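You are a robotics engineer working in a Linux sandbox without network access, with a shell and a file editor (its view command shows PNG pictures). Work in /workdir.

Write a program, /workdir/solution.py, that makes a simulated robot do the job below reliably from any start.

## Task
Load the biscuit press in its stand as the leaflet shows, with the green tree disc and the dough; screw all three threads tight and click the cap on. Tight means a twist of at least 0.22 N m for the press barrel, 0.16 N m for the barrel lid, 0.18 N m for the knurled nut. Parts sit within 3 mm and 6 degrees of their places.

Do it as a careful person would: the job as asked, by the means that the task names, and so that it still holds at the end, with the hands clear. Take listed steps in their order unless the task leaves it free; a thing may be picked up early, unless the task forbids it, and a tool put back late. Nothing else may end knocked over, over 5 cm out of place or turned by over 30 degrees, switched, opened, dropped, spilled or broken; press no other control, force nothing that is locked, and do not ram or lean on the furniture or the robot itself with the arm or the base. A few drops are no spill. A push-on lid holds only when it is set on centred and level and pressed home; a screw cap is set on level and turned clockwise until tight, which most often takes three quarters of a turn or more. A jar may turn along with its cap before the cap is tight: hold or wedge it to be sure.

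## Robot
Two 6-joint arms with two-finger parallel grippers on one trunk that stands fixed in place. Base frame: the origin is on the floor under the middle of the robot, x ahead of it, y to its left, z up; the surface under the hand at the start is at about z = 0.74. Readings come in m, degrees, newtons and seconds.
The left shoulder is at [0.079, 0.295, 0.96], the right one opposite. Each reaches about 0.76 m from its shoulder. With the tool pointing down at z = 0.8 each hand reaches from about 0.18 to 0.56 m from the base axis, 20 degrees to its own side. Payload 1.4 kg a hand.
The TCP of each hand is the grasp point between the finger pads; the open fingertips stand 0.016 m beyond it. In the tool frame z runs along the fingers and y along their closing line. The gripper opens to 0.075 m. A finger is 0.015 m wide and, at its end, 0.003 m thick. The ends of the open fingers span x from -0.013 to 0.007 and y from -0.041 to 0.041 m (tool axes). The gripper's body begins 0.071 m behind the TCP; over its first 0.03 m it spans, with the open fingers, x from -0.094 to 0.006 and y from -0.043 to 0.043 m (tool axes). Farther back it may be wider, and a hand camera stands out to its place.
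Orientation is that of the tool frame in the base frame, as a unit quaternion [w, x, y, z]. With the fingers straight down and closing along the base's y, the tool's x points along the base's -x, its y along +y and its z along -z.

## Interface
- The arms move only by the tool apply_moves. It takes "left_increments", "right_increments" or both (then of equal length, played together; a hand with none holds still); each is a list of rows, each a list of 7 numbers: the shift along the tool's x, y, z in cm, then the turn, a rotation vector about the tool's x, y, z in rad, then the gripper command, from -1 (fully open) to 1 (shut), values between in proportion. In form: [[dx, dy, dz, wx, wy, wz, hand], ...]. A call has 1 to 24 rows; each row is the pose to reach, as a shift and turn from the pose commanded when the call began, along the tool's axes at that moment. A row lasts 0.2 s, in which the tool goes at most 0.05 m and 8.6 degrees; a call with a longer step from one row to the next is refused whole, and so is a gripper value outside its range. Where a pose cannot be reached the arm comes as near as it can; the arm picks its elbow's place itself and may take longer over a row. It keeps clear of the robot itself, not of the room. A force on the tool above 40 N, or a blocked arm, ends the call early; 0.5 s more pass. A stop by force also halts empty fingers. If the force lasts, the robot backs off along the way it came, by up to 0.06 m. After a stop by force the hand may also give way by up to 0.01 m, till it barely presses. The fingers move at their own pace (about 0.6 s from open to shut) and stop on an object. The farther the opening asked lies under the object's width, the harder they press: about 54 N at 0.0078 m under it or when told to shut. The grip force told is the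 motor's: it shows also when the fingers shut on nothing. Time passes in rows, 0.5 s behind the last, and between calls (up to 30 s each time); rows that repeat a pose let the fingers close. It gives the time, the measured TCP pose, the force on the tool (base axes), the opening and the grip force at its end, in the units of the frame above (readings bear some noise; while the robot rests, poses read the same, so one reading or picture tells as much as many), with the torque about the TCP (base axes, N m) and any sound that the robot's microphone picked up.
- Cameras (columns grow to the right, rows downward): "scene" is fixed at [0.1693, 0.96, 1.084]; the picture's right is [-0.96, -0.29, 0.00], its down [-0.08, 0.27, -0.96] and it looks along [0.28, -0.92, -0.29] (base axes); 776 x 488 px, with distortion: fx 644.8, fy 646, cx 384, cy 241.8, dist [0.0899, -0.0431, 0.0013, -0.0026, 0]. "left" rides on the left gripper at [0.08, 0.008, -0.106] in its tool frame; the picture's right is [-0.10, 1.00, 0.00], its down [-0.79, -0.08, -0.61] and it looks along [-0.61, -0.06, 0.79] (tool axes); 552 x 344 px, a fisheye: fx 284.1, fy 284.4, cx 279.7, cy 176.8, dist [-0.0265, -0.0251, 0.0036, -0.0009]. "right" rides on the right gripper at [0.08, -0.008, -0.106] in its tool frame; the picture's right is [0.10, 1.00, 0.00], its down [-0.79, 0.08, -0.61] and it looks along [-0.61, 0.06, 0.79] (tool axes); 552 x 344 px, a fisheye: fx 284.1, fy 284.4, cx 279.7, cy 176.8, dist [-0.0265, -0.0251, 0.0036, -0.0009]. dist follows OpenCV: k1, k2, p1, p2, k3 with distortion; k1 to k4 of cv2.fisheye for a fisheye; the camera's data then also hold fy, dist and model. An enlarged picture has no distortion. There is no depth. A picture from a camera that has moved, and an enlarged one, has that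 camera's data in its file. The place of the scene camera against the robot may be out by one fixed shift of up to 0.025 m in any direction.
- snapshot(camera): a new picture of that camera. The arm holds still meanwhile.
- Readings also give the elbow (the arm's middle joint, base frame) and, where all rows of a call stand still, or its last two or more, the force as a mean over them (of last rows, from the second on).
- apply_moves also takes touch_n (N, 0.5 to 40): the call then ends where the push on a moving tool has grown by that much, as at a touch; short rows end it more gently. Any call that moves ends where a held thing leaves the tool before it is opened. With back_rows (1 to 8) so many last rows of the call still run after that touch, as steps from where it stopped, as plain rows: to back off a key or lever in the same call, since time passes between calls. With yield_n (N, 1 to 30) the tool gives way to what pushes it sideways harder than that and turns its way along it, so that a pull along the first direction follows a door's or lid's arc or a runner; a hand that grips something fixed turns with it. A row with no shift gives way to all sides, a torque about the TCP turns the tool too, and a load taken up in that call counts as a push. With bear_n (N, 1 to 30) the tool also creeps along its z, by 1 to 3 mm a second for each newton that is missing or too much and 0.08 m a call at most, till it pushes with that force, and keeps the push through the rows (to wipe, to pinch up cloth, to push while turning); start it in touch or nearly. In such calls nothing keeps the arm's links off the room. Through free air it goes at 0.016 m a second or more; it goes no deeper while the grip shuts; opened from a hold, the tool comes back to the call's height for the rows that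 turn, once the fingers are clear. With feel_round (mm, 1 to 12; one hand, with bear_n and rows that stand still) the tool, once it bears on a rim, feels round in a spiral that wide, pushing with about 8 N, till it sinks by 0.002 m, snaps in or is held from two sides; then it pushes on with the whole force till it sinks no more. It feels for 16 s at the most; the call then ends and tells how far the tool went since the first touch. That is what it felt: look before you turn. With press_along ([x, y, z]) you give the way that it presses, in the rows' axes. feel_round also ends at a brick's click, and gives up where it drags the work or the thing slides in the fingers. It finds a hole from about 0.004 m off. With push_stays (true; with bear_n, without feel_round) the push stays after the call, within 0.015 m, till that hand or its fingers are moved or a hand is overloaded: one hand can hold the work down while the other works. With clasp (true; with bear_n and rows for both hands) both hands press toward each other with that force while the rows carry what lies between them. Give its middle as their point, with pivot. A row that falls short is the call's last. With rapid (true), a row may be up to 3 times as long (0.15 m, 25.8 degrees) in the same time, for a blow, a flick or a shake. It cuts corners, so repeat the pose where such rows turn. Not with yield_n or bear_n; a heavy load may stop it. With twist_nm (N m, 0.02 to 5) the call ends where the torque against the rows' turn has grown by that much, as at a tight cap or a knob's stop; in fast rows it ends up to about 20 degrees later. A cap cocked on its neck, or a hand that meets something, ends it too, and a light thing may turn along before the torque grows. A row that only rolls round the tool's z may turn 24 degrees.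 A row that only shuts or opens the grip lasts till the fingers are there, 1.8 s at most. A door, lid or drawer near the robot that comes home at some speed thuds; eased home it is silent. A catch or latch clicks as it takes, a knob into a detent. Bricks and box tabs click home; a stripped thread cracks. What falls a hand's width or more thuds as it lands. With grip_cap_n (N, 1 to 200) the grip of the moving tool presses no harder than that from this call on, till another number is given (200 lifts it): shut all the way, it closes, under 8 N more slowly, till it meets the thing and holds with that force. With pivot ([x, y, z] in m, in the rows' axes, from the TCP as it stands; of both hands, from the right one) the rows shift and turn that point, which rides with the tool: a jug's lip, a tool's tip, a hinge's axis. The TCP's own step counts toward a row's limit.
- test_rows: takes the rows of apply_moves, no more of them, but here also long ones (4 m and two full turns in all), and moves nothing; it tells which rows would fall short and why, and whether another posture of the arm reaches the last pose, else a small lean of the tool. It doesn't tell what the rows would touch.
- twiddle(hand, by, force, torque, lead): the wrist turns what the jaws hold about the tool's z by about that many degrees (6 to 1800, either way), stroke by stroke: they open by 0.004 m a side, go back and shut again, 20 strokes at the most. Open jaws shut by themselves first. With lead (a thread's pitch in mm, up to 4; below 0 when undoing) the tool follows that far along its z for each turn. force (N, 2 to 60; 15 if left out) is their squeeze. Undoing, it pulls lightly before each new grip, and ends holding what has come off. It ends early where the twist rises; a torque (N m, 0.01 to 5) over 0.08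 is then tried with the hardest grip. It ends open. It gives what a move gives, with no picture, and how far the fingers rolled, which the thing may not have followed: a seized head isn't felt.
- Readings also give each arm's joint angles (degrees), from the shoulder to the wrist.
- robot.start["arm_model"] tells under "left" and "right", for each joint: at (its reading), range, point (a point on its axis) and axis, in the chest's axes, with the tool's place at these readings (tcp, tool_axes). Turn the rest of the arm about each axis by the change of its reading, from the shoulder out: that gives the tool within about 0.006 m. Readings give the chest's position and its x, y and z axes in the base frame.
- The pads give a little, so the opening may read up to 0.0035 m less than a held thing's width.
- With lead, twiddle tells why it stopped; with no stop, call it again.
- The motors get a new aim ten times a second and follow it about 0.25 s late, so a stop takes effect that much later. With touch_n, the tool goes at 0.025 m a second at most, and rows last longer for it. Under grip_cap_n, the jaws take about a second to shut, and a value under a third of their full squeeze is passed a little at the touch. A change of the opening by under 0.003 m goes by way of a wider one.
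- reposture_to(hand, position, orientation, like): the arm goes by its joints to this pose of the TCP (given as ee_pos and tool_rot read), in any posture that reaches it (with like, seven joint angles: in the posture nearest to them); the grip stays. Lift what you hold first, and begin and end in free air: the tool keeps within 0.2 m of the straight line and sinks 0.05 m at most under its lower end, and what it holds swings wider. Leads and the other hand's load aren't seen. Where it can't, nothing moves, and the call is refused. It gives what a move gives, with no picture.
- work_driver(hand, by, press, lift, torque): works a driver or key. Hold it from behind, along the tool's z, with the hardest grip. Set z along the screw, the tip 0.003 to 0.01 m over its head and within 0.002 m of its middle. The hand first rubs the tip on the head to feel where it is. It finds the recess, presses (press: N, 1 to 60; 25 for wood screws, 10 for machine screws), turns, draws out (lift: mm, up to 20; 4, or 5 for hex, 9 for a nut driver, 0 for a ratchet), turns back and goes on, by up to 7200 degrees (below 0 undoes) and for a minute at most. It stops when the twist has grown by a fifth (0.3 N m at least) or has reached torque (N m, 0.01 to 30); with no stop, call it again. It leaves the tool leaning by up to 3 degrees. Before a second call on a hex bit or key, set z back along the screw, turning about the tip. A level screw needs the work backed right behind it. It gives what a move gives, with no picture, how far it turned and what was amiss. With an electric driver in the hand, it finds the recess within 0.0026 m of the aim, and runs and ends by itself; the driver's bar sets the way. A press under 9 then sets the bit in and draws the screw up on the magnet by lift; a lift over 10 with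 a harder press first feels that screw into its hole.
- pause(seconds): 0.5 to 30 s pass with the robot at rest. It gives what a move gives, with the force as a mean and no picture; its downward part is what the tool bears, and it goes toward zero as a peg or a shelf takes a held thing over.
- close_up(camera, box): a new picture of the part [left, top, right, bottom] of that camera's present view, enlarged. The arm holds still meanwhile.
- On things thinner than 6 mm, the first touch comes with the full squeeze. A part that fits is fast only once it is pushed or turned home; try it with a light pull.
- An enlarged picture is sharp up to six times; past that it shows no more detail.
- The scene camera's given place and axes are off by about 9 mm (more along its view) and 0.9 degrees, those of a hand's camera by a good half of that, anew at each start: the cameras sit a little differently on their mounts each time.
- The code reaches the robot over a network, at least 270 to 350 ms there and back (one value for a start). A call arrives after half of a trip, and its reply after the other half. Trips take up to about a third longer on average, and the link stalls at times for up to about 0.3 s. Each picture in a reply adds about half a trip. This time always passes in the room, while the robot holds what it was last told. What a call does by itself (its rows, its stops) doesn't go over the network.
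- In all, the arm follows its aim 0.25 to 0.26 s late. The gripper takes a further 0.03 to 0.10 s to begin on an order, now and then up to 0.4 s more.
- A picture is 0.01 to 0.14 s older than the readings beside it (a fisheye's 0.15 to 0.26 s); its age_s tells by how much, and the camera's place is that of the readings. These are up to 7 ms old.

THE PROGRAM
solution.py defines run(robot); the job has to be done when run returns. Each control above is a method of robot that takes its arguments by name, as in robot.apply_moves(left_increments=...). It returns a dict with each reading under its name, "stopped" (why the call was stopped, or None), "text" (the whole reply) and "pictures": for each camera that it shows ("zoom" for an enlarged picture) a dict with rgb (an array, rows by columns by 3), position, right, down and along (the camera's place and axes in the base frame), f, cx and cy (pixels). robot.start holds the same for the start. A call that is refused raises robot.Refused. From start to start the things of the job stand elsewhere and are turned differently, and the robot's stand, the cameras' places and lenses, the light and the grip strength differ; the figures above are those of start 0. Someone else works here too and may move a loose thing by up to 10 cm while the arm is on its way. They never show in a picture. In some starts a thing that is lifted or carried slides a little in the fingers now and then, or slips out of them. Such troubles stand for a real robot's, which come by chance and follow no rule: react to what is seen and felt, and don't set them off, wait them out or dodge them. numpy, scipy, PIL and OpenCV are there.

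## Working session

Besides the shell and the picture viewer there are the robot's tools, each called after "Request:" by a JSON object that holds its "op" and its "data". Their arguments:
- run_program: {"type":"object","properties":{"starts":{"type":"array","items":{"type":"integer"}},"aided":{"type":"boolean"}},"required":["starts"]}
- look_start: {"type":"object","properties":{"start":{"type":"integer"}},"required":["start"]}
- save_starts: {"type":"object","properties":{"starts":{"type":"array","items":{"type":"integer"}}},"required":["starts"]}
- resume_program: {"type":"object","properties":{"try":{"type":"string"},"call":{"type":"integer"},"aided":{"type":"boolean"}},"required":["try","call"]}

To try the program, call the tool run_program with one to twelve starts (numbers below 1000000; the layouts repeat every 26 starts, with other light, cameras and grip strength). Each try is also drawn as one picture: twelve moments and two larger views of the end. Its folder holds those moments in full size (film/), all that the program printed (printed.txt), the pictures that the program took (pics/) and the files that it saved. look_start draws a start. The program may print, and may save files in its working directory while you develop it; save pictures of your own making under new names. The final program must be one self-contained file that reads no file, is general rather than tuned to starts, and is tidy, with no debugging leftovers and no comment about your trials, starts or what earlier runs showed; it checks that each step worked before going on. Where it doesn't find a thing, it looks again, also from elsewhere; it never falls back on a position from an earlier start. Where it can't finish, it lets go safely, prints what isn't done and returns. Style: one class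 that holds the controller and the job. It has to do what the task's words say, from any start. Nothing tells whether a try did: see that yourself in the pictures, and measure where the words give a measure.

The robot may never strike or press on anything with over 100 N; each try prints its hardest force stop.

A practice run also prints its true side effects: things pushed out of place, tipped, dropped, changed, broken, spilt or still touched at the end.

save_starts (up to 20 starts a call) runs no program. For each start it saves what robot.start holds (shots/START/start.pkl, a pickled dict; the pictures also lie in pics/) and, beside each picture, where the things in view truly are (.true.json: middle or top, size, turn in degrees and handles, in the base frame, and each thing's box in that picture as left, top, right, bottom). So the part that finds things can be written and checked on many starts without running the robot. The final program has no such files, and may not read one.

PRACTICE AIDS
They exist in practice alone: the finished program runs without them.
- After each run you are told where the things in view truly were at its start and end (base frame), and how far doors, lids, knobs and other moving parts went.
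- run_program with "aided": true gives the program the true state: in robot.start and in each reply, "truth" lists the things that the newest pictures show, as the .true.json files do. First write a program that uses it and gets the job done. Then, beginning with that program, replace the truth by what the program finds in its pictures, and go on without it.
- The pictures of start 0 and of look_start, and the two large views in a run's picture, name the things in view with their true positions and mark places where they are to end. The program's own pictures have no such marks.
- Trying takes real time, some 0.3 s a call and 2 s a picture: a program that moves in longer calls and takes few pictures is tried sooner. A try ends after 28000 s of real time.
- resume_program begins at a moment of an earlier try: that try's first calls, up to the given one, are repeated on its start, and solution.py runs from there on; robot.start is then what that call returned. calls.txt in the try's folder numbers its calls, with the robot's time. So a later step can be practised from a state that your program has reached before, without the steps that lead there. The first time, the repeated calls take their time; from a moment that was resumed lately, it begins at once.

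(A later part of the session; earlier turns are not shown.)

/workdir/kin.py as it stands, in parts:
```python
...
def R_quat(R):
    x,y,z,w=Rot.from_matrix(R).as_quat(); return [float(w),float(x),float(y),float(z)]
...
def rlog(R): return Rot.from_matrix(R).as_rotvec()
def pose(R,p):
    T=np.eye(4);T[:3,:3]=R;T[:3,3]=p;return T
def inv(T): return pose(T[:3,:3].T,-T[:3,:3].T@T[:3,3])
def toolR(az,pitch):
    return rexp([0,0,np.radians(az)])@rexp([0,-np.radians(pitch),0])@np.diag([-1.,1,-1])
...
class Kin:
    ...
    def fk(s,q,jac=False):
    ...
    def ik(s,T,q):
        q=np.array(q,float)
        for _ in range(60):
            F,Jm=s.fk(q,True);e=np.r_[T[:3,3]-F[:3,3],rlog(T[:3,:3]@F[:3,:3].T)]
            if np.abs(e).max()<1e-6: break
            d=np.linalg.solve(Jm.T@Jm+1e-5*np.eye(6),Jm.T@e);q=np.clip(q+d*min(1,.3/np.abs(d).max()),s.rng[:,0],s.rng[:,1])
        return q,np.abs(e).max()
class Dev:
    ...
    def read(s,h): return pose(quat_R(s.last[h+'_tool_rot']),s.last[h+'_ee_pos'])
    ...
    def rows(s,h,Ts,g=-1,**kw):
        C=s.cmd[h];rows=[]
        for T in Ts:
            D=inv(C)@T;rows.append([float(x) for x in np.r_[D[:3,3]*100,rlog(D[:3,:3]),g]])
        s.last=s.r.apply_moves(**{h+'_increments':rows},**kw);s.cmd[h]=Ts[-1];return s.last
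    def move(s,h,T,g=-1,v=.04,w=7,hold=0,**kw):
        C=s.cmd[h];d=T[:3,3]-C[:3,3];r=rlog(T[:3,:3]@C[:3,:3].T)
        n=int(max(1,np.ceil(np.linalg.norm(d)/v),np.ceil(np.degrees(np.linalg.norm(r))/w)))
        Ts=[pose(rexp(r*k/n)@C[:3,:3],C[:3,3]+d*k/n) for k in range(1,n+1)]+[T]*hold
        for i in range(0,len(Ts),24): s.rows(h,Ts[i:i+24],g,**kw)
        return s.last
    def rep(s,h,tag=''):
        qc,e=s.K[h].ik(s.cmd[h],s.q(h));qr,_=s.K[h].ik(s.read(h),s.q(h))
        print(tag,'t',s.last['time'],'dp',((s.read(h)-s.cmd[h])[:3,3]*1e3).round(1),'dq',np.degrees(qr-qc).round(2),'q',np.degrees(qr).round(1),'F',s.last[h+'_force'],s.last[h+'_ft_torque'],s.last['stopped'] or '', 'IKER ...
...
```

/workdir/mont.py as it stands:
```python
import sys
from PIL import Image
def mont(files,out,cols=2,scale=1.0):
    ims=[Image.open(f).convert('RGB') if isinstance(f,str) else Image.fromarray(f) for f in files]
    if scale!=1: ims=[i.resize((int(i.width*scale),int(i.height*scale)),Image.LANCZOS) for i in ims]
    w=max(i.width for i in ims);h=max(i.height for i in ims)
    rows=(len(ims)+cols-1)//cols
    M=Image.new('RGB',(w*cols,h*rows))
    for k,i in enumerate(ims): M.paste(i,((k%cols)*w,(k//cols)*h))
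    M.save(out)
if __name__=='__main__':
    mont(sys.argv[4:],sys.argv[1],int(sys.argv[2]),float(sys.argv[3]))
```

```bash
cd /workdir/runs/004_start0; head -24 printed.txt | cut -c1-600; cat calls.txt;  python3 ../../mont.py ../../v/a.png 2 1 g1.png g2.png g3.png h1.png h2.png h3.png
```

```text
/workdir/runs/004_start0
time: 0.9
left_ee_pos: [0.3268, 0.2212, 0.9638]
left_tool_rot: [0.0, -0.001, 1.0, -0.002]
left_force: [-0.3, 0.2, 0.4]
left_mean force: [-0.13, 0.06, -0.03]
left_ft_torque: [-0.02, -0.04, -0.02]
left_grip_width: 0.0751
left_grip_force: 0.0
left_joint angles: [14.1, 10.6, 0.0, 96.6, 72.6, 89.8, 14.2]
left_elbow: [0.1241, 0.2842, 1.2192]
right_ee_pos: [0.3215, -0.0899, 0.9643]
right_tool_rot: [0.002, -0.001, 1.0, -0.002]
right_force: [0.7, 0.1, 0.0]
right_mean force: [0.05, -0.15, 0.32]
right_ft_torque: [-0.05, 0.02, 0.03]
right_grip_width: 0.0748
right_grip_force: 0.1
right_joint angles: [34.7, 21.9, 0.0, 82.0, 76.1, 90.2, 34.5]
right_elbow: [0.1528, -0.2343, 1.2061]
left joints allow a turn about the tool's z of: [140.0, -100.0]
chest position: [0.0, 0.0001, 0.96]
chest axes: [[1.0, 0.0, 0.0], [0.0, 1.0, 0.0], [0.0, 0.0, 1.0]]
dict_keys(['stopped', 'text', 'time', 'left_ee_pos', 'left_tool_rot', 'left_force', 'left_mean force', 'left_ft_torque', 'left_grip_width', 'left_grip_force', 'left_joint angles', 'left_elbow', 'right_ee_pos', 'right_tool_rot', 'right_force', 'right_mean force', 'right_ft_torque', 'right_grip_width', 'right_grip_force', 'right_joint angles', 'right_elbow', "left joints allow a turn about the tool's z of", 'chest position', 'chest axes', 'pictures']) dict_keys([]) 0.35590648651123047
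1 0.9 s apply_moves
2 2.4 s apply_moves
3 4.2 s pause
4 5.7 s apply_moves
5 6.1 s close_up
6 9.8 s apply_moves
7 10.2 s close_up
8 16.1 s apply_moves
9 17.4 s apply_moves
10 17.7 s close_up
11 18.7 s close_up
12 19.4 s snapshot
13 20.0 s close_up
14 20.6 s close_up
```

View /workdir/v/a.png

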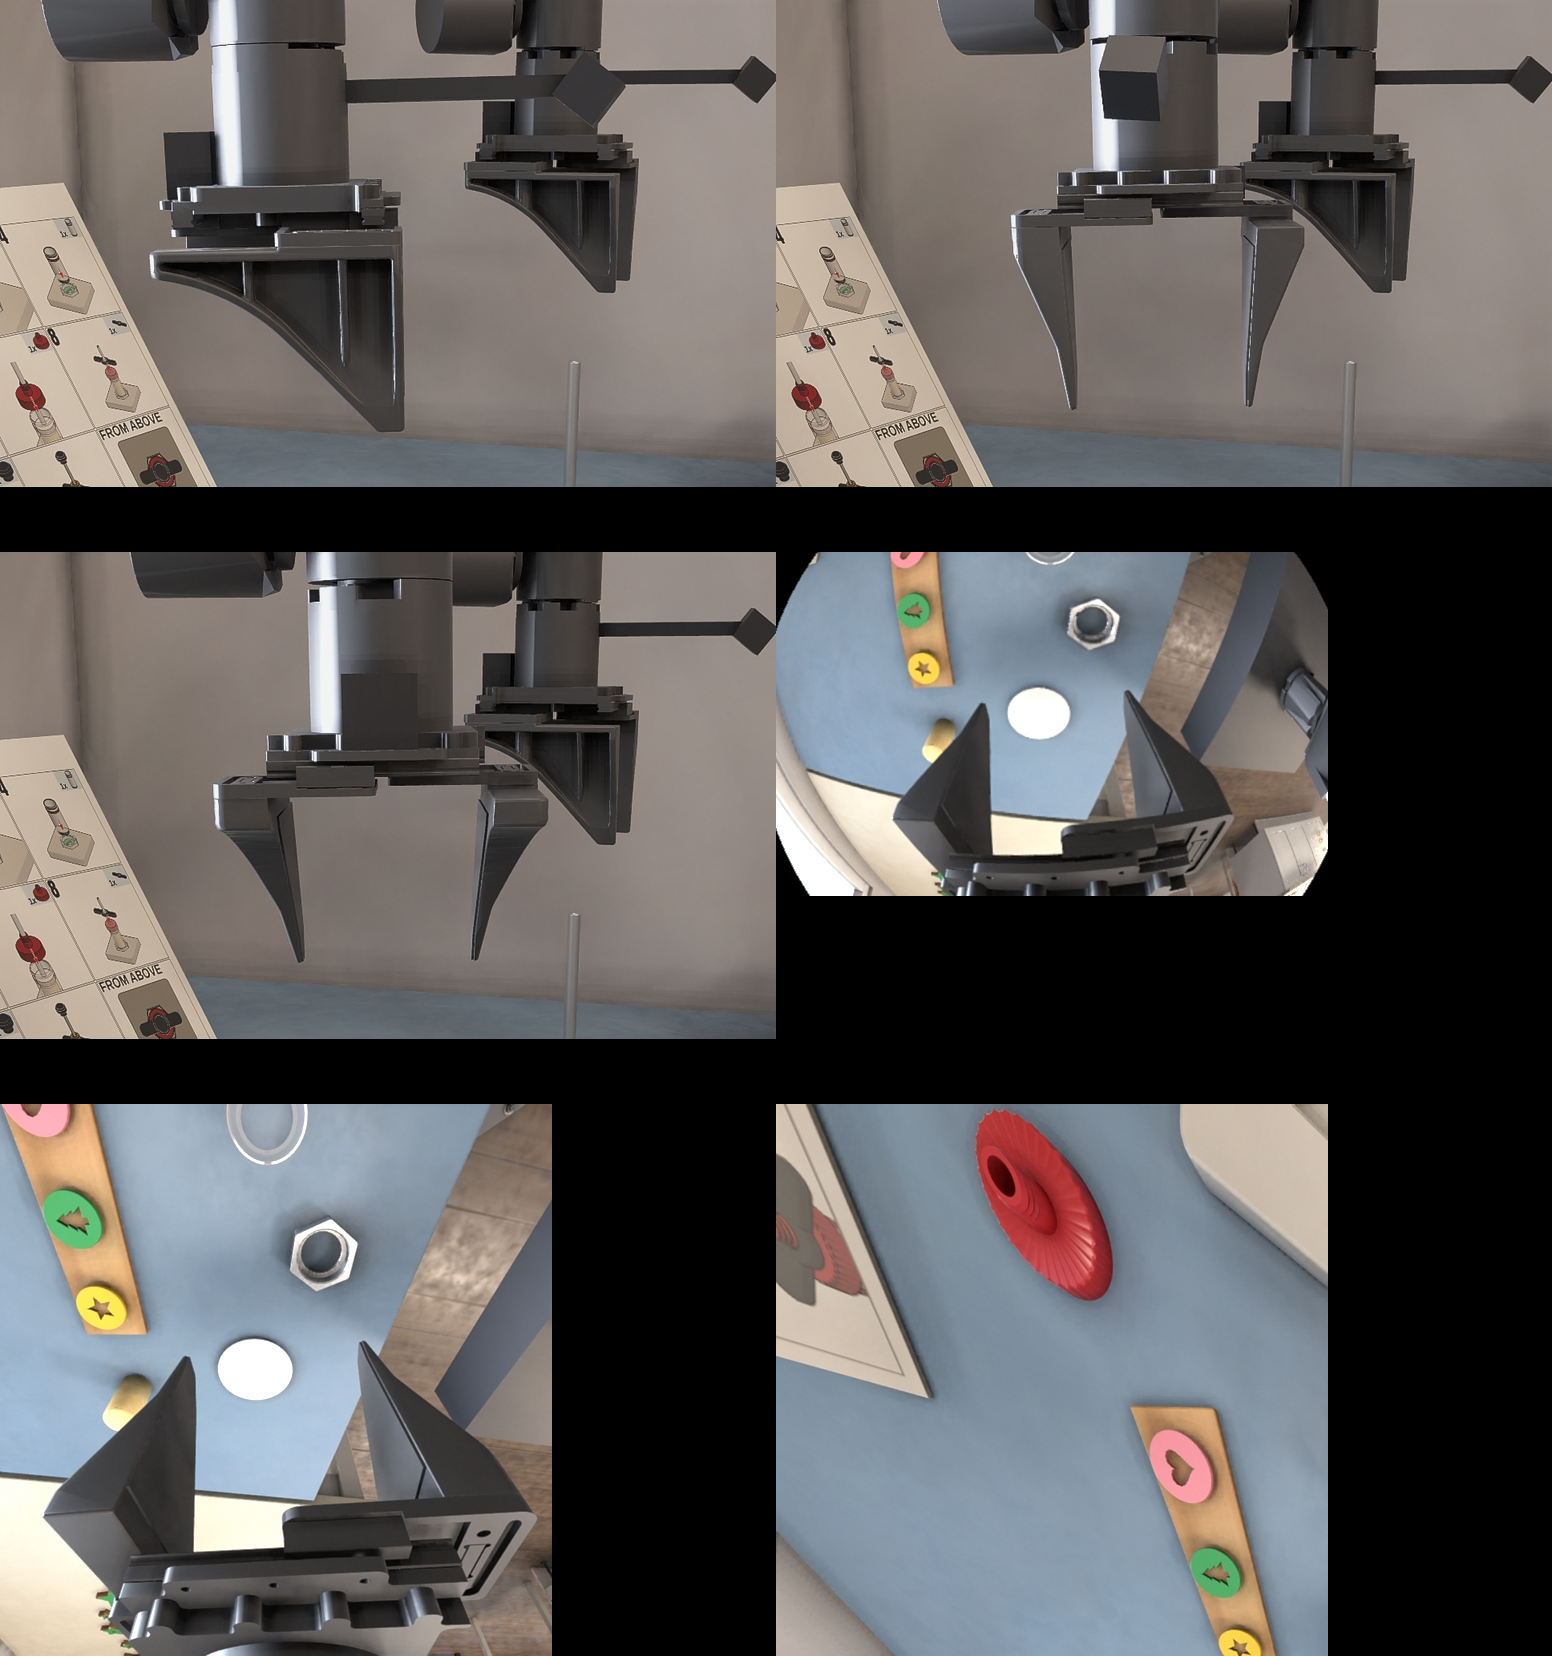

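```bash
cd /workdir; cat kin.py > solution.py; cat >> solution.py <<'E'
def run(robot):
    d=Dev(robot);h='left';K=d.K[h]
    T=pose(toolR(-30,45),[.42,.08,.93])
    d.last=robot.reposture_to(hand='left',position=list(T[:3,3]),orientation=R_quat(T[:3,:3]));d.cmd[h]=T;d.rep(h,'repost');print(d.last['text'])
    d.move(h,T,hold=3);d.rep(h,'hold')
    q0,_=K.ik(T,d.q(h))
    for j in [-1]:
        for a in [.2,.4,.6,.8,1,1.2,1.4,1.2,1,.8,.6,.4,.2,0,-.2,-.4,-.6,-.8,-1,-3,0,3,0]:
            q=q0+np.radians(a);d.rows(h,[K.fk(q)]);d.rep(h,'all %.1f'%a)
    for k in range(4):
        q0=q0+np.radians(np.random.randn(6)*.3)
        d.rows(h,[K.fk(q0+np.radians(a)) for a in [1,1,-.85,-.85,.7,.7,-.6,-.6,.5,.5,-.4,-.4,.3,.3,-.2,-.2,.1,.1,0]]);d.rep(h,'dither')
    for k in range(3):
        d.last=robot.pause(seconds=3);d.rep(h,'pause')
    r=robot.test_rows(left_increments=[[0,0,0,0,0,0,-1],[0,0,50,0,0,0,-1]]);print(r)
E
```

```text
(no output)
```

Request:
{"op": "run_program", "data": {"starts": [0]}}

```text
start 0: the program crashed; ended at 25 s after 23 calls; force stops 0; side effects: none; picture: runs/005_start0/film.png
truly, at the start (base frame, m): filling stand middle [0.421, 0.078, 0.752], turned 164.0 degrees; disc ring middle [0.31, 0.33, 0.749], turned -86.0 degrees; tree disc middle [0.523, 0.338, 0.76], turned -80.0 degrees; chilled dough roll middle [0.489, 0.523, 0.772], turned -20.0 degrees; press plunger middle [0.366, -0.205, 0.807], turned -42.0 degrees; finger bar middle [0.523, -0.134, 0.744], turned -121.0 degrees; press barrel middle [0.377, 0.243, 0.785], turned -148.0 degrees; barrel lid middle [0.592, 0.155, 0.757], turned -73.0 degrees; knurled nut middle [0.287, -0.14, 0.746], turned -178.0 degrees; push cap middle [0.37, -0.078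, 0.753], turned -21.0 degrees; heart disc middle [0.536, 0.261, 0.76], turned -80.0 degrees; disc rest middle [0.523, 0.338, 0.749], turned -80.0 degrees; star disc middle [0.51, 0.415, 0.76], turned -80.0 degrees; dough coaster middle [0.35, 0.475, 0.743], turned -90.0 degrees
truly, at the end (base frame, m): filling stand middle [0.421, 0.078, 0.752], turned 164.0 degrees; disc ring middle [0.31, 0.33, 0.749], turned -86.0 degrees; tree disc middle [0.523, 0.338, 0.76], turned -80.0 degrees; chilled dough roll middle [0.489, 0.523, 0.772], turned -20.0 degrees; press plunger middle [0.366, -0.205, 0.807], turned -42.0 degrees; finger bar middle [0.523, -0.134, 0.744], turned -121.0 degrees; press barrel middle [0.377, 0.243, 0.785], turned -148.0 degrees; barrel lid middle [0.592, 0.155, 0.757], turned -73.0 degrees; knurled nut middle [0.287, -0.14, 0.746], turned -178.0 degrees; push cap middle [0.37, -0.078, 0.753], turned -21.0 degrees; heart disc middle [0.536, 0.261, 0.76], turned -80.0 degrees; disc rest middle [0.523, 0.338, 0.749], turned -80.0 degrees; biscuit press leaflet middle [0.779, 0.031, 0.873], turned -100.0 degrees; star disc middle [0.51, 0.415, 0.76], turned -80.0 degrees
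8  0.9 -3. ] dq [ 0.23 -0.08  0.4   0.44  0.18  0.13] q [ 32.8   6.8 120.1  11.2  92.3   2.2] F [-0.7, -0.6, 0.7] [0.03, 0.04, 0.05]  
all 0.6 t 14.6 dp [-3.9  0.7 -4.3] dq [0.24 0.17 0.28 0.58 0.18 0.42] q [ 32.6   6.9 119.8  11.2  92.1   2.3] F [-1.4, -0.1, -0.2] [0.02, 0.04, 0.03]  
all 0.4 t 15.7 dp [-4.5  0.7 -6. ] dq [0.32 0.25 0.56 0.29 0.3  0.45] q [ 32.5   6.8 119.9  10.7  92.    2.1] F [-0.6, -0.3, 0.0] [-0.02, -0.05, -0.01]  
all 0.2 t 16.7 dp [-4.7  0.9 -7.2] dq [0.31 0.41 0.54 0.39 0.26 0.26] q [ 32.3   6.7 119.7  10.6  91.7   1.7] F [0.8, -0.6, -0.7] [0.0, 0.03, -0.01]  
all 0.0 t 17.8 dp [-5.3  2.1 -8.9] dq [0.12 0.51 0.61 0.61 0.   0.21] q [ 31.9   6.6 119.5  10.6  91.3   1.5] F [0.6, 1.1, -1.1] [0.0, 0.0, 0.05]  
all -0.2 t 18.8 dp [-4.3  0.8 -8.4] dq [0.24 0.67 0.38 0.49 0.19 0.51] q [ 31.8   6.6 119.1  10.3  91.3   1.6] F [-0.5, -1.7, -0.4] [0.0, -0.02, 0.01]  
all -0.4 t 19.9 dp [-4.   0.9 -9.1] dq [0.21 0.74 0.49 0.28 0.12 0.12] q [ 31.6   6.4 119.    9.9  91.    1. ] F [-0.5, 0.3, -1.1] [0.02, -0.02, -0.01]  
all -0.6 t 20.9 dp [-3.2 -0.5 -7.4] dq [0.39 0.64 0.42 0.04 0.39 0.41] q [ 31.6   6.1 118.7   9.4  91.1   1.1] F [-0.6, 0.1, -1.7] [0.01, -0.01, 0.01]  
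all -0.8 t 22.0 dp [-3.7 -1.  -7.2] dq [0.54 0.61 0.36 0.2  0.55 0.5 ] q [ 31.5   5.9 118.5   9.4  91.    1. ] F [-1.7, 0.3, -1.7] [-0.03, -0.08, 0.0]  
all -1.0 t 23.0 dp [-3.   0.  -7.9] dq [0.26 0.76 0.25 0.31 0.21 0.26] q [ 31.1   5.9 118.2   9.3  90.5   0.5] F [-0.9, -0.3, -1.4] [-0.01, -0.02, 0.02]  
all -3.0 t 24.1 dp [-1.5  0.6 -5.7] dq [ 0.12  0.6  -0.14  0.77  0.33  0.26] q [ 28.9   3.7 115.8   7.8  88.6  -1.5] F [-0.2, 0.6, -0.7] [0.0, 0.04, 0.06]  
Traceback (most recent call last):
  File "solution.py", line 69, in run
    q=q0+np.radians(a);d.rows(h,[K.fk(q)]);d.rep(h,'all %.1f'%a)
                       ~~~~~~^^^^^^^^^^^^^
  File "solution.py", line 50, in rows
    s.last=s.r.apply_moves(**{h+'_increments':rows},**kw);s.cmd[h]=Ts[-1];return s.last
           ~~~~~~~~~~~~~~~^^^^^^^^^^^^^^^^^^^^^^^^^^^^^^^
Refused: row 1 steps farther than a row can; nothing moved
```

```bash
cd /workdir/runs/005_start0; grep -v '^right\|^chest' printed.txt | cut -c1-170 | head -44
```

```text
repost t 1.3 dp [ 1.1 -0.4 -1.9] dq [-0.13  0.6  -0.43  0.21 -0.15  0.36] q [ 31.7   6.7 118.5  10.2  91.1   1.6] F [2.2, -2.6, -0.3] [0.02, 0.07, 0.0]  
time: 1.3
left_ee_pos: [0.4211, 0.0796, 0.9281]
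left_tool_rot: [0.366, 0.236, 0.894, -0.1]
left_force: [2.2, -2.6, -0.3]
left_ft_torque: [0.02, 0.07, 0.0]
left_grip_width: 0.0751
left_grip_force: 0.0
left_joint angles: [31.7, 6.7, 0.0, 118.4, 10.3, 91.1, 1.6]
left_elbow: [0.1033, 0.2719, 1.2243]
hold t 2.9 dp [ 0.5 -0.6 -2.9] dq [-0.07  0.68 -0.37  0.22 -0.17  0.34] q [ 31.7   6.8 118.6  10.2  91.1   1.6] F [1.5, -0.6, -0.1] [0.0, 0.0, 0.02]  
all 0.2 t 4.0 dp [ 0.8  0.5 -2.3] dq [-0.2   0.41 -0.03 -0.14 -0.17  0.16] q [ 31.8   6.7 119.1  10.1  91.3   1.6] F [1.8, -1.6, -1.0] [-0.02, -0.02, -0.01]  
all 0.4 t 5.0 dp [ 0.8  0.5 -1. ] dq [-0.12  0.22 -0.07 -0.07  0.02  0.02] q [ 32.1   6.7 119.3  10.3  91.7   1.7] F [-0.2, 0.9, -0.5] [0.0, -0.04, -0.02]  
all 0.6 t 6.0 dp [ 0.6  1.2 -0.1] dq [-0.25  0.05 -0.11  0.19 -0.21 -0.15] q [ 32.1   6.8 119.4  10.8  91.7   1.7] F [-0.6, 0.6, -0.8] [0.04, -0.03, -0.04]  
all 0.8 t 7.1 dp [0.9 1.  1. ] dq [-0.34 -0.1  -0.08  0.07 -0.46 -0.31] q [ 32.3   6.8 119.6  10.9  91.6   1.8] F [-1.0, 0.8, -0.3] [-0.02, -0.05, 0.0]  
all 1.0 t 8.2 dp [ 2.2 -0.4  3.9] dq [-0.27 -0.32 -0.2  -0.21 -0.39 -0.1 ] q [ 32.5   6.8 119.7  10.8  91.9   2.2] F [1.3, 0.0, 1.2] [0.02, 0.03, -0.04]  
all 1.2 t 9.2 dp [ 1.1 -0.1  3.6] dq [-0.21 -0.55  0.17 -0.4  -0.45 -0.41] q [ 32.8   6.8 120.3  10.8  92.    2.1] F [1.3, -0.5, 0.4] [0.0, 0.01, 0.01]  
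all 1.4 t 10.2 dp [ 1.9 -0.8  5.4] dq [ 0.02 -0.67  0.02 -0.44  0.15 -0.06] q [ 33.2   6.8 120.3  11.   92.8   2.6] F [0.9, -0.5, 0.8] [-0.05, -0.01, -0.03]  
all 1.2 t 11.4 dp [-0.9  1.1  1.8] dq [-0.02 -0.52  0.24  0.14  0.1   0.03] q [ 33.    6.8 120.4  11.3  92.6   2.5] F [-1.5, 1.3, -0.4] [0.0, -0.03, 0.0]  
all 1.0 t 12.4 dp [-2.6  1.4 -1. ] dq [ 0.   -0.31  0.39  0.31 -0.02  0.17] q [ 32.8   6.8 120.3  11.3  92.3   2.4] F [-0.6, 0.7, 0.4] [0.0, 0.01, 0.0]  
all 0.8 t 13.6 dp [-3.8  0.9 -3. ] dq [ 0.23 -0.08  0.4   0.44  0.18  0.13] q [ 32.8   6.8 120.1  11.2  92.3   2.2] F [-0.7, -0.6, 0.7] [0.03, 0.04, 0.05]  
all 0.6 t 14.6 dp [-3.9  0.7 -4.3] dq [0.24 0.17 0.28 0.58 0.18 0.42] q [ 32.6   6.9 119.8  11.2  92.1   2.3] F [-1.4, -0.1, -0.2] [0.02, 0.04, 0.03]  
all 0.4 t 15.7 dp [-4.5  0.7 -6. ] dq [0.32 0.25 0.56 0.29 0.3  0.45] q [ 32.5   6.8 119.9  10.7  92.    2.1] F [-0.6, -0.3, 0.0] [-0.02, -0.05, -0.01]  
all 0.2 t 16.7 dp [-4.7  0.9 -7.2] dq [0.31 0.41 0.54 0.39 0.26 0.26] q [ 32.3   6.7 119.7  10.6  91.7   1.7] F [0.8, -0.6, -0.7] [0.0, 0.03, -0.01]  
all 0.0 t 17.8 dp [-5.3  2.1 -8.9] dq [0.12 0.51 0.61 0.61 0.   0.21] q [ 31.9   6.6 119.5  10.6  91.3   1.5] F [0.6, 1.1, -1.1] [0.0, 0.0, 0.05]  
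all -0.2 t 18.8 dp [-4.3  0.8 -8.4] dq [0.24 0.67 0.38 0.49 0.19 0.51] q [ 31.8   6.6 119.1  10.3  91.3   1.6] F [-0.5, -1.7, -0.4] [0.0, -0.02, 0.01]  
all -0.4 t 19.9 dp [-4.   0.9 -9.1] dq [0.21 0.74 0.49 0.28 0.12 0.12] q [ 31.6   6.4 119.    9.9  91.    1. ] F [-0.5, 0.3, -1.1] [0.02, -0.02, -0.01]  
all -0.6 t 20.9 dp [-3.2 -0.5 -7.4] dq [0.39 0.64 0.42 0.04 0.39 0.41] q [ 31.6   6.1 118.7   9.4  91.1   1.1] F [-0.6, 0.1, -1.7] [0.01, -0.01, 0.01]  
all -0.8 t 22.0 dp [-3.7 -1.  -7.2] dq [0.54 0.61 0.36 0.2  0.55 0.5 ] q [ 31.5   5.9 118.5   9.4  91.    1. ] F [-1.7, 0.3, -1.7] [-0.03, -0.08, 0.0]  
all -1.0 t 23.0 dp [-3.   0.  -7.9] dq [0.26 0.76 0.25 0.31 0.21 0.26] q [ 31.1   5.9 118.2   9.3  90.5   0.5] F [-0.9, -0.3, -1.4] [-0.01, -0.02, 0.02]  
all -3.0 t 24.1 dp [-1.5  0.6 -5.7] dq [ 0.12  0.6  -0.14  0.77  0.33  0.26] q [ 28.9   3.7 115.8   7.8  88.6  -1.5] F [-0.2, 0.6, -0.7] [0.0, 0.04, 0.06]  
Traceback (most recent call last):
  File "solution.py", line 69, in run
    q=q0+np.radians(a);d.rows(h,[K.fk(q)]);d.rep(h,'all %.1f'%a)
                       ~~~~~~^^^^^^^^^^^^^
  File "solution.py", line 50, in rows
    s.last=s.r.apply_moves(**{h+'_increments':rows},**kw);s.cmd[h]=Ts[-1];return s.last
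           ~~~~~~~~~~~~~~~^^^^^^^^^^^^^^^^^^^^^^^^^^^^^^^
```

```bash
cd /workdir; cat kin.py > solution.py; cat >> solution.py <<'E'
import sys
def run(robot):
    sys.stdout=open('log.txt','w')
    d=Dev(robot);h='left';K=d.K[h]
    T=pose(toolR(-30,45),[.42,.08,.93])
    d.last=robot.reposture_to(hand='left',position=list(T[:3,3]),orientation=R_quat(T[:3,:3]));d.cmd[h]=T;d.rep(h,'repost')
    q0,_=K.ik(T,d.q(h))
    def sh(v): return pose(T[:3,:3],T[:3,3]+np.array(v)*1e-3)
    def rep(tag):
        print(tag,((d.read(h)-T)[:3,3]*1e3).round(1),np.degrees(rlog(d.read(h)[:3,:3]@T[:3,:3].T)).round(2),np.degrees(d.q(h)-q0).round(1))
    for k in range(5):
        d.rows(h,[K.fk(q0+np.radians(a)) for a in [1,1,-.85,-.85,.7,.7,-.6,-.6,.5,.5,-.4,-.4,.3,.3,-.2,-.2,.1,.1,0]]);rep('dither')
    for k in range(2):
        d.last=robot.pause(seconds=3);rep('pause')
    for k in range(6):
        d.rows(h,[sh([0,0,a]) for a in [15,30,20,10,5,0]]);rep('down')
    for k in range(6):
        d.rows(h,[sh([0,0,-.01*(k+1)])]);rep('tiny')
    for k in range(8):
        d.rows(h,[sh([.5*(k+1),0,0])]);rep('x%.1f'%(.5*k+.5))
    for k in range(8):
        d.rows(h,[sh([4,.5*(k+1),0])]);rep('y%.1f'%(.5*k+.5))
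    r=robot.test_rows(left_increments=[[0,0,0,0,0,0,-1],[0,0,50,0,0,0,-1]]);print(r)
    sys.stdout.flush()
E
```

```text
(no output)
```

Request:
{"op": "run_program", "data": {"starts": [0]}}

```text
start 0: the program ran to its end; ended at 68 s after 37 calls; force stops 0; side effects: none; picture: runs/006_start0/film.png
truly, at the start (base frame, m): filling stand middle [0.421, 0.078, 0.752], turned 164.0 degrees; disc ring middle [0.31, 0.33, 0.749], turned -86.0 degrees; tree disc middle [0.523, 0.338, 0.76], turned -80.0 degrees; chilled dough roll middle [0.489, 0.523, 0.772], turned -20.0 degrees; press plunger middle [0.366, -0.205, 0.807], turned -42.0 degrees; finger bar middle [0.523, -0.134, 0.744], turned -121.0 degrees; press barrel middle [0.377, 0.243, 0.785], turned -148.0 degrees; barrel lid middle [0.592, 0.155, 0.757], turned -73.0 degrees; knurled nut middle [0.287, -0.14, 0.746], turned -178.0 degrees; push cap middle [0.37, -0.078, 0.753], turned -21.0 degrees; heart disc middle [0.536, 0.261, 0.76], turned -80.0 degrees; disc rest middle [0.523, 0.338, 0.749], turned -80.0 degrees; star disc middle [0.51, 0.415, 0.76], turned -80.0 degrees; dough coaster middle [0.35, 0.475, 0.743], turned -90.0 degrees
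truly, at the end (base frame, m): filling stand middle [0.421, 0.078, 0.752], turned 164.0 degrees; disc ring middle [0.31, 0.33, 0.749], turned -86.0 degrees; tree disc middle [0.523, 0.338, 0.76], turned -80.0 degrees; chilled dough roll middle [0.489, 0.523, 0.772], turned -20.0 degrees; press plunger middle [0.366, -0.205, 0.807], turned -42.0 degrees; finger bar middle [0.523, -0.134, 0.744], turned -121.0 degrees; press barrel middle [0.377, 0.243, 0.785], turned -148.0 degrees; barrel lid middle [0.592, 0.155, 0.757], turned -73.0 degrees; knurled nut middle [0.287, -0.14, 0.746], turned -178.0 degrees; push cap middle [0.37, -0.078, 0.753], turned -21.0 degrees; heart disc middle [0.536, 0.261, 0.76], turned -80.0 degrees; disc rest middle [0.523, 0.338, 0.749], turned -80.0 degrees; biscuit press leaflet middle [0.779, 0.031, 0.873], turned -100.0 degrees; star disc middle [0.51, 0.415, 0.76], turned -80.0 degrees; dough coaster middle [0.35, 0.475, 0.743], turned -90.0 degrees
```

```bash
cd /workdir/runs/006_start0; cat log.txt | cut -c1-900
```

```text
repost t 1.3 dp [ 1.4 -0.5 -1.1] dq [-0.09  0.64 -0.72  0.54 -0.05  0.27] q [ 31.7   6.7 118.2  10.5  91.2   1.5] F [1.7, -2.0, -0.3] [-0.02, 0.07, 0.0]  
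dither [-0.6  0.7 -1.5] [0.15 0.17 0.05] [0.  0.1 0.1 0.2 0.1 0. ]
dither [ 0.4 -0.9 -0.3] [ 0.   -0.17 -0.08] [ 0.1  0.1 -0.  -0.2  0.  -0.1]
dither [-0.5  1.5 -2.9] [0.27 0.18 0.12] [-0.1  0.2  0.4 -0.3  0.  -0.1]
dither [ 0.2 -0.1  0.4] [ 0.3  -0.03 -0.12] [ 0.1  0.1 -0.2  0.3  0.1 -0.2]
dither [0.7 0.9 0.3] [-0.01 -0.27  0.17] [-0.1 -0.1  0.2 -0.3  0.1 -0.1]
pause [0.2 0.2 0.4] [ 0.06 -0.18  0.06] [ 0.  -0.1  0.2 -0.3  0.1 -0.1]
pause [0.2 0.2 0.4] [ 0.06 -0.18  0.06] [ 0.  -0.1  0.2 -0.3  0.1 -0.1]
down [0.1 0.1 5.3] [-0.11 -0.4   0.01] [ 0.1 -0.6 -0.3  0.5  0.2 -0.1]
down [0.  0.6 5.2] [-0.11 -0.4   0.01] [ 0.  -0.7 -0.2  0.5  0.2 -0.1]
down [1.2 0.1 5.6] [-0.08 -0.52  0.17] [ 0.  -0.5 -0.5  0.6  0.1 -0.1]
down [ 1.2 -0.4  4.8] [-0.14 -0.5   0.03] [ 0.  -0.4 -0.4  0.3  0.2 -0.1]
down [ 1.1 -0.4  4.8] [-0.14 -0.5   0.03] [ 0.  -0.4 -0.4  0.3  0.2 -0.1]
down [ 1.4 -0.2  5.7] [-0.14 -0.5   0.03] [ 0.  -0.5 -0.6  0.6  0.1 -0.1]
tiny [ 1.3 -0.2  5.7] [-0.18 -0.49  0.13] [ 0.  -0.5 -0.6  0.6  0.1 -0.1]
tiny [ 1.3 -0.2  5.6] [-0.18 -0.49  0.13] [ 0.  -0.5 -0.5  0.6  0.1 -0.1]
tiny [ 1.3 -0.2  5.5] [-0.05 -0.42  0.16] [ 0.  -0.5 -0.5  0.6  0.1 -0.1]
tiny [ 1.2 -0.1  5.4] [-0.05 -0.42  0.16] [ 0.  -0.5 -0.5  0.6  0.1 -0.1]
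tiny [0.3 0.5 4.4] [ 0.02 -0.33  0.04] [ 0.  -0.5 -0.4  0.6  0.1 -0.1]
tiny [0.3 0.5 4.3] [ 0.02 -0.33  0.04] [ 0.  -0.5 -0.4  0.6  0.1 -0.1]
x0.5 [0.3 0.5 4.2] [-0.01 -0.27  0.17] [ 0.  -0.4 -0.4  0.6  0.1 -0.1]
x1.0 [0.2 0.2 3.5] [ 0.03 -0.29  0.07] [ 0.  -0.3 -0.4  0.5  0.2 -0.1]
x1.5 [1.2 1.2 3.3] [ 0.12 -0.2   0.21] [-0.2 -0.3 -0.4  0.6  0.1 -0.1]
x2.0 [1.  0.9 2.9] [ 0.02 -0.17  0.16] [-0.1 -0.2 -0.4  0.5  0.1 -0.1]
x2.5 [1.  0.9 2.9] [ 0.02 -0.17  0.16] [-0.1 -0.2 -0.4  0.5  0.1 -0.1]
x3.0 [1.2 1.  1.8] [ 0.16 -0.05  0.22] [-0.2 -0.  -0.4  0.4  0.1 -0.1]
x3.5 [1.4 1.6 1. ] [0.19 0.05 0.21] [-0.2  0.1 -0.4  0.4  0.1 -0.1]
x4.0 [1.4 1.5 1.1] [0.19 0.05 0.21] [-0.2  0.1 -0.4  0.4  0.1 -0.1]
y0.5 [1.4 1.5 1.1] [0.19 0.05 0.21] [-0.2  0.1 -0.4  0.4  0.1 -0.1]
y1.0 [1.5 1.5 1.1] [0.19 0.05 0.21] [-0.2  0.1 -0.4  0.4  0.1 -0.1]
y1.5 [1.6 1.5 1.1] [0.19 0.05 0.21] [-0.2  0.1 -0.4  0.4  0.1 -0.1]
y2.0 [1.8 1.9 1.2] [0.19 0.05 0.21] [-0.3  0.1 -0.4  0.4  0.1 -0.1]
y2.5 [2.1 2.2 1.1] [0.14 0.06 0.31] [-0.3  0.1 -0.4  0.4  0.1 -0.1]
y3.0 [2.1 2.2 1.1] [0.14 0.06 0.31] [-0.3  0.1 -0.4  0.4  0.1 -0.1]
y3.5 [2.3 2.6 1.2] [0.14 0.06 0.31] [-0.4  0.1 -0.4  0.4  0.  -0.2]
y4.0 [2.3 2.5 1.1] [0.14 0.06 0.31] [-0.4  0.1 -0.4  0.4  0.  -0.1]
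{'stopped': None, 'text': 'left hand would fall short: row 2 (row 2: the arm is stretched; short by 0.152 m and 0.0 degrees; no clear posture reaches the last pose from here)', 'left hand would fall short': 'row 2 (row 2: the arm is stretched; short by 0.152 m and 0.0 degrees; no clear posture reaches the last pose from here)', 'pictures': {}}
```

```bash
cd /workdir; cat >> kin.py <<'E'
def campose(p): return pose(np.array([p['right'],p['down'],p['along']]).T,p['position'])
def fisheye(P,pic):
    P=np.atleast_2d(P);r=np.hypot(P[:,0],P[:,1]);t=np.arctan2(r,P[:,2]);k=pic['dist']
    td=t*(1+k[0]*t**2+k[1]*t**4+k[2]*t**6+k[3]*t**8)/np.maximum(r,1e-9)
    return np.c_[pic['cx']+pic['f']*td*P[:,0],pic['cy']+pic['fy']*td*P[:,1]]
def tf(T,P): return np.asarray(P)@T[:3,:3].T+T[:3,3]
class Dev2(Dev):
    def __init__(s,robot):
        super().__init__(robot);s.X={h:inv(s.read(h))@campose(robot.start['pictures'][h]) for h in s.K};s.n=0
    def jmove(s,h,q,g=-1):
        K=s.K[h];q0,_=K.ik(s.cmd[h],s.q(h));n=1
        while True:
            Ts=[K.fk(q0+(q-q0)*k/n) for k in range(n+1)]
            if all(np.linalg.norm(a[:3,3]-b[:3,3])<.045 and np.linalg.norm(rlog(a[:3,:3].T@b[:3,:3]))<.135 for a,b in zip(Ts,Ts[1:])): break
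            n+=1
        Ts=Ts[1:]+[Ts[-1]]
        for i in range(0,len(Ts),24): s.rows(h,Ts[i:i+24],g)
    def shot(s,h,box,tag):
        r=s.r.close_up(camera=h,box=[int(max(0,box[0])),int(max(0,box[1])),int(min(551,box[2])),int(min(343,box[3]))])
        z=dict(r['pictures']['zoom']);z.update(hand=h,q=s.q(h),T=s.read(h),width=s.last[h+'_grip_width'],box=box,truth=r.get('truth'),cmd=s.cmd[h])
        pickle.dump(z,open('%s_%s_%03d.pkl'%(tag,h,s.n),'wb'));s.n+=1;return z
    def look(s,h,p,rad,tag):
        c=tf(inv(s.read(h)@s.X[h]),p);u=fisheye(c,s.r.start['pictures'][h])[0];w=284*(np.arcsin(min(.9,rad/np.linalg.norm(c)))+.09)
        return s.shot(h,[u[0]-w,u[1]-w,u[0]+w,u[1]+w],tag)
E
cat kin.py > solution.py; cat >> solution.py <<'E'
import sys
def run(robot):
    sys.stdout=open('log.txt','w')
    d=Dev2(robot);tr={t['name']:t for t in robot.start['truth']};S=np.array(tr['filling stand']['centre'])
    pickle.dump(robot.start,open('start.pkl','wb'))
    rng=np.random.default_rng(1)
    park={h:np.radians([-25,0,95,60,90,0]) for h in d.K}
    for h in d.K: d.jmove(h,park[h])
    for h in d.K:
        K=d.K[h]
        for g in (-1,0,.8):
            d.rows(h,[d.cmd[h]]*4,g);d.shot(h,[160,110,400,290],'fing')
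        n=0;tries=0
        while n<22 and tries<200000:
            tries+=1
            q=rng.uniform(np.radians([-10,-20,30,-40,35,-100]),np.radians([80,70,150,85,145,100]))
            T=K.fk(q);C=T@d.X[h];c=tf(inv(C),S);u=fisheye(c,robot.start['pictures'][h])[0]
            if not(.18<np.linalg.norm(c)<.40 and 150<u[0]<400 and 60<u[1]<150 and c[2]>0 and T[2,2]<-.3): continue
            q0=d.q(h);ok=True
            for a in np.linspace(0,1,12):
                T=K.fk(q0+(q-q0)*a);P=tf(T,[[0,.04,.016],[0,-.04,.016],[.09,0,-.106],[-.094,.06,-.07],[-.094,-.06,-.07],[0,.06,-.07],[0,-.06,-.07]])
                if P[:,2].min()<.905 or P[:,0].max()>.6: ok=False
            if not ok: continue
            d.jmove(h,q);d.rep(h);d.look(h,S,.09,'st');n+=1
        d.jmove(h,park[h])
    sys.stdout.flush()
E
```

```text
(no output)
```

Request:
{"op": "run_program", "data": {"starts": [0,2,7], "aided": true}}

```text
start 0: the program ran to its end; ended at 201 s after 92 calls; force stops 0; side effects: none; picture: runs/007_start0/film.png
truly, at the start (base frame, m): filling stand middle [0.421, 0.078, 0.752], turned 164.0 degrees; disc ring middle [0.31, 0.33, 0.749], turned -86.0 degrees; tree disc middle [0.523, 0.338, 0.76], turned -80.0 degrees; chilled dough roll middle [0.489, 0.523, 0.772], turned -20.0 degrees; press plunger middle [0.366, -0.205, 0.807], turned -42.0 degrees; finger bar middle [0.523, -0.134, 0.744], turned -121.0 degrees; press barrel middle [0.377, 0.243, 0.785], turned -148.0 degrees; barrel lid middle [0.592, 0.155, 0.757], turned -73.0 degrees; knurled nut middle [0.287, -0.14, 0.746], turned -178.0 degrees; push cap middle [0.37, -0.078, 0.753], turned -21.0 degrees; heart disc middle [0.536, 0.261, 0.76], turned -80.0 degrees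; disc rest middle [0.523, 0.338, 0.749], turned -80.0 degrees; star disc middle [0.51, 0.415, 0.76], turned -80.0 degrees; dough coaster middle [0.35, 0.475, 0.743], turned -90.0 degrees
truly, at the end (base frame, m): filling stand middle [0.421, 0.078, 0.752], turned 164.0 degrees; disc ring middle [0.31, 0.33, 0.749], turned -86.0 degrees; tree disc middle [0.523, 0.338, 0.76], turned -80.0 degrees; chilled dough roll middle [0.489, 0.523, 0.772], turned -20.0 degrees; press plunger middle [0.366, -0.205, 0.807], turned -42.0 degrees; finger bar middle [0.523, -0.134, 0.744], turned -121.0 degrees; press barrel middle [0.377, 0.243, 0.785], turned -148.0 degrees; barrel lid middle [0.592, 0.155, 0.757], turned -73.0 degrees; knurled nut middle [0.287, -0.14, 0.746], turned -178.0 degrees; push cap middle [0.37, -0.078, 0.753], turned -21.0 degrees; dough coaster middle [0.35, 0.475, 0.743], turned -90.0 degrees; star disc middle [0.51, 0.415, 0.76], turned -80.0 degrees; disc rest middle [0.523, 0.338, 0.749], turned -80.0 degrees; heart disc middle [0.536, 0.261, 0.76], turned -80.0 degrees

start 2: the program ran to its end; ended at 178 s after 104 calls; force stops 0; side effects: none; picture: runs/007_start2/film.png
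truly, at the start (base frame, m): filling stand middle [0.559, -0.082, 0.752], turned 12.0 degrees; disc ring middle [0.291, 0.077, 0.749], turned 6.0 degrees; tree disc middle [0.565, 0.187, 0.76], turned -95.0 degrees; chilled dough roll middle [0.283, 0.298, 0.778], turned -143.0 degrees; press plunger middle [0.594, -0.222, 0.807], turned -138.0 degrees; finger bar middle [0.38, 0.0, 0.744], turned -10.0 degrees; press barrel middle [0.452, 0.214, 0.785], turned -92.0 degrees; barrel lid middle [0.36, -0.142, 0.757], turned 153.0 degrees; knurled nut middle [0.387, -0.389, 0.746], turned 168.0 degrees; push cap middle [0.453, -0.213, 0.753], turned -80.0 degrees; dough coaster middle [0.322, 0.298, 0.743], turned -74.0 degrees; heart disc middle [0.558, 0.109, 0.76], turned -95.0 degrees; disc rest middle [0.565, 0.187, 0.749], turned -95.0 degrees; star disc middle [0.572, 0.265, 0.76], turned -95.0 degrees
truly, at the end (base frame, m): filling stand middle [0.559, -0.082, 0.752], turned 12.0 degrees; disc ring middle [0.291, 0.077, 0.749], turned 6.0 degrees; tree disc middle [0.565, 0.187, 0.76], turned -95.0 degrees; chilled dough roll middle [0.283, 0.298, 0.778], turned -143.0 degrees; press plunger middle [0.594, -0.222, 0.807], turned -138.0 degrees; finger bar middle [0.38, 0.0, 0.744], turned -10.0 degrees; press barrel middle [0.452, 0.214, 0.785], turned -92.0 degrees; barrel lid middle [0.36, -0.142, 0.757], turned 153.0 degrees; knurled nut middle [0.387, -0.389, 0.746], turned 168.0 degrees; push cap middle [0.453, -0.213, 0.753], turned -80.0 degrees; dough coaster middle [0.322, 0.298, 0.743], turned -74.0 degrees; star disc middle [0.572, 0.265, 0.76], turned -95.0 degrees; disc rest middle [0.565, 0.187, 0.749], turned -95.0 degrees

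start 7: the program ran to its end; ended at 187 s after 104 calls; force stops 0; side effects: none; picture: runs/007_start7/film.png
truly, at the start (base frame, m): filling stand middle [0.507, -0.034, 0.752], turned -169.0 degrees; disc ring middle [0.339, 0.126, 0.749], turned -148.0 degrees; tree disc middle [0.561, 0.291, 0.76], turned -78.0 degrees; chilled dough roll middle [0.353, 0.26, 0.772], turned 164.0 degrees; press plunger middle [0.434, -0.419, 0.807], turned -153.0 degrees; finger bar middle [0.452, -0.184, 0.744], turned 5.0 degrees; press barrel middle [0.541, 0.109, 0.785], turned -98.0 degrees; barrel lid middle [0.574, -0.233, 0.757], turned -82.0 degrees; knurled nut middle [0.312, -0.179, 0.746], turned -142.0 degrees; push cap middle [0.321, -0.269, 0.753], turned -146.0 degrees; heart disc middle [0.578, 0.215, 0.76], turned -78.0 degrees; dough coaster middle [0.4, 0.375, 0.743], turned -90.0 degrees; disc rest middle [0.561, 0.291, 0.749], turned -78.0 degrees; star disc middle [0.545, 0.367, 0.76], turned -78.0 degrees
truly, at the end (base frame, m): filling stand middle [0.507, -0.034, 0.752], turned -169.0 degrees; disc ring middle [0.339, 0.126, 0.749], turned -148.0 degrees; tree disc middle [0.561, 0.291, 0.76], turned -78.0 degrees; chilled dough roll middle [0.353, 0.26, 0.772], turned 164.0 degrees; press plunger middle [0.434, -0.419, 0.807], turned -153.0 degrees; finger bar middle [0.452, -0.184, 0.744], turned 5.0 degrees; press barrel middle [0.541, 0.109, 0.785], turned -98.0 degrees; barrel lid middle [0.574, -0.233, 0.757], turned -82.0 degrees; knurled nut middle [0.312, -0.179, 0.746], turned -142.0 degrees; push cap middle [0.321, -0.269, 0.753], turned -146.0 degrees; dough coaster middle [0.4, 0.375, 0.743], turned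 -90.0 degrees; star disc middle [0.545, 0.367, 0.76], turned -78.0 degrees; disc rest middle [0.561, 0.291, 0.749], turned -78.0 degrees; heart disc middle [0.578, 0.215, 0.76], turned -78.0 degrees
```

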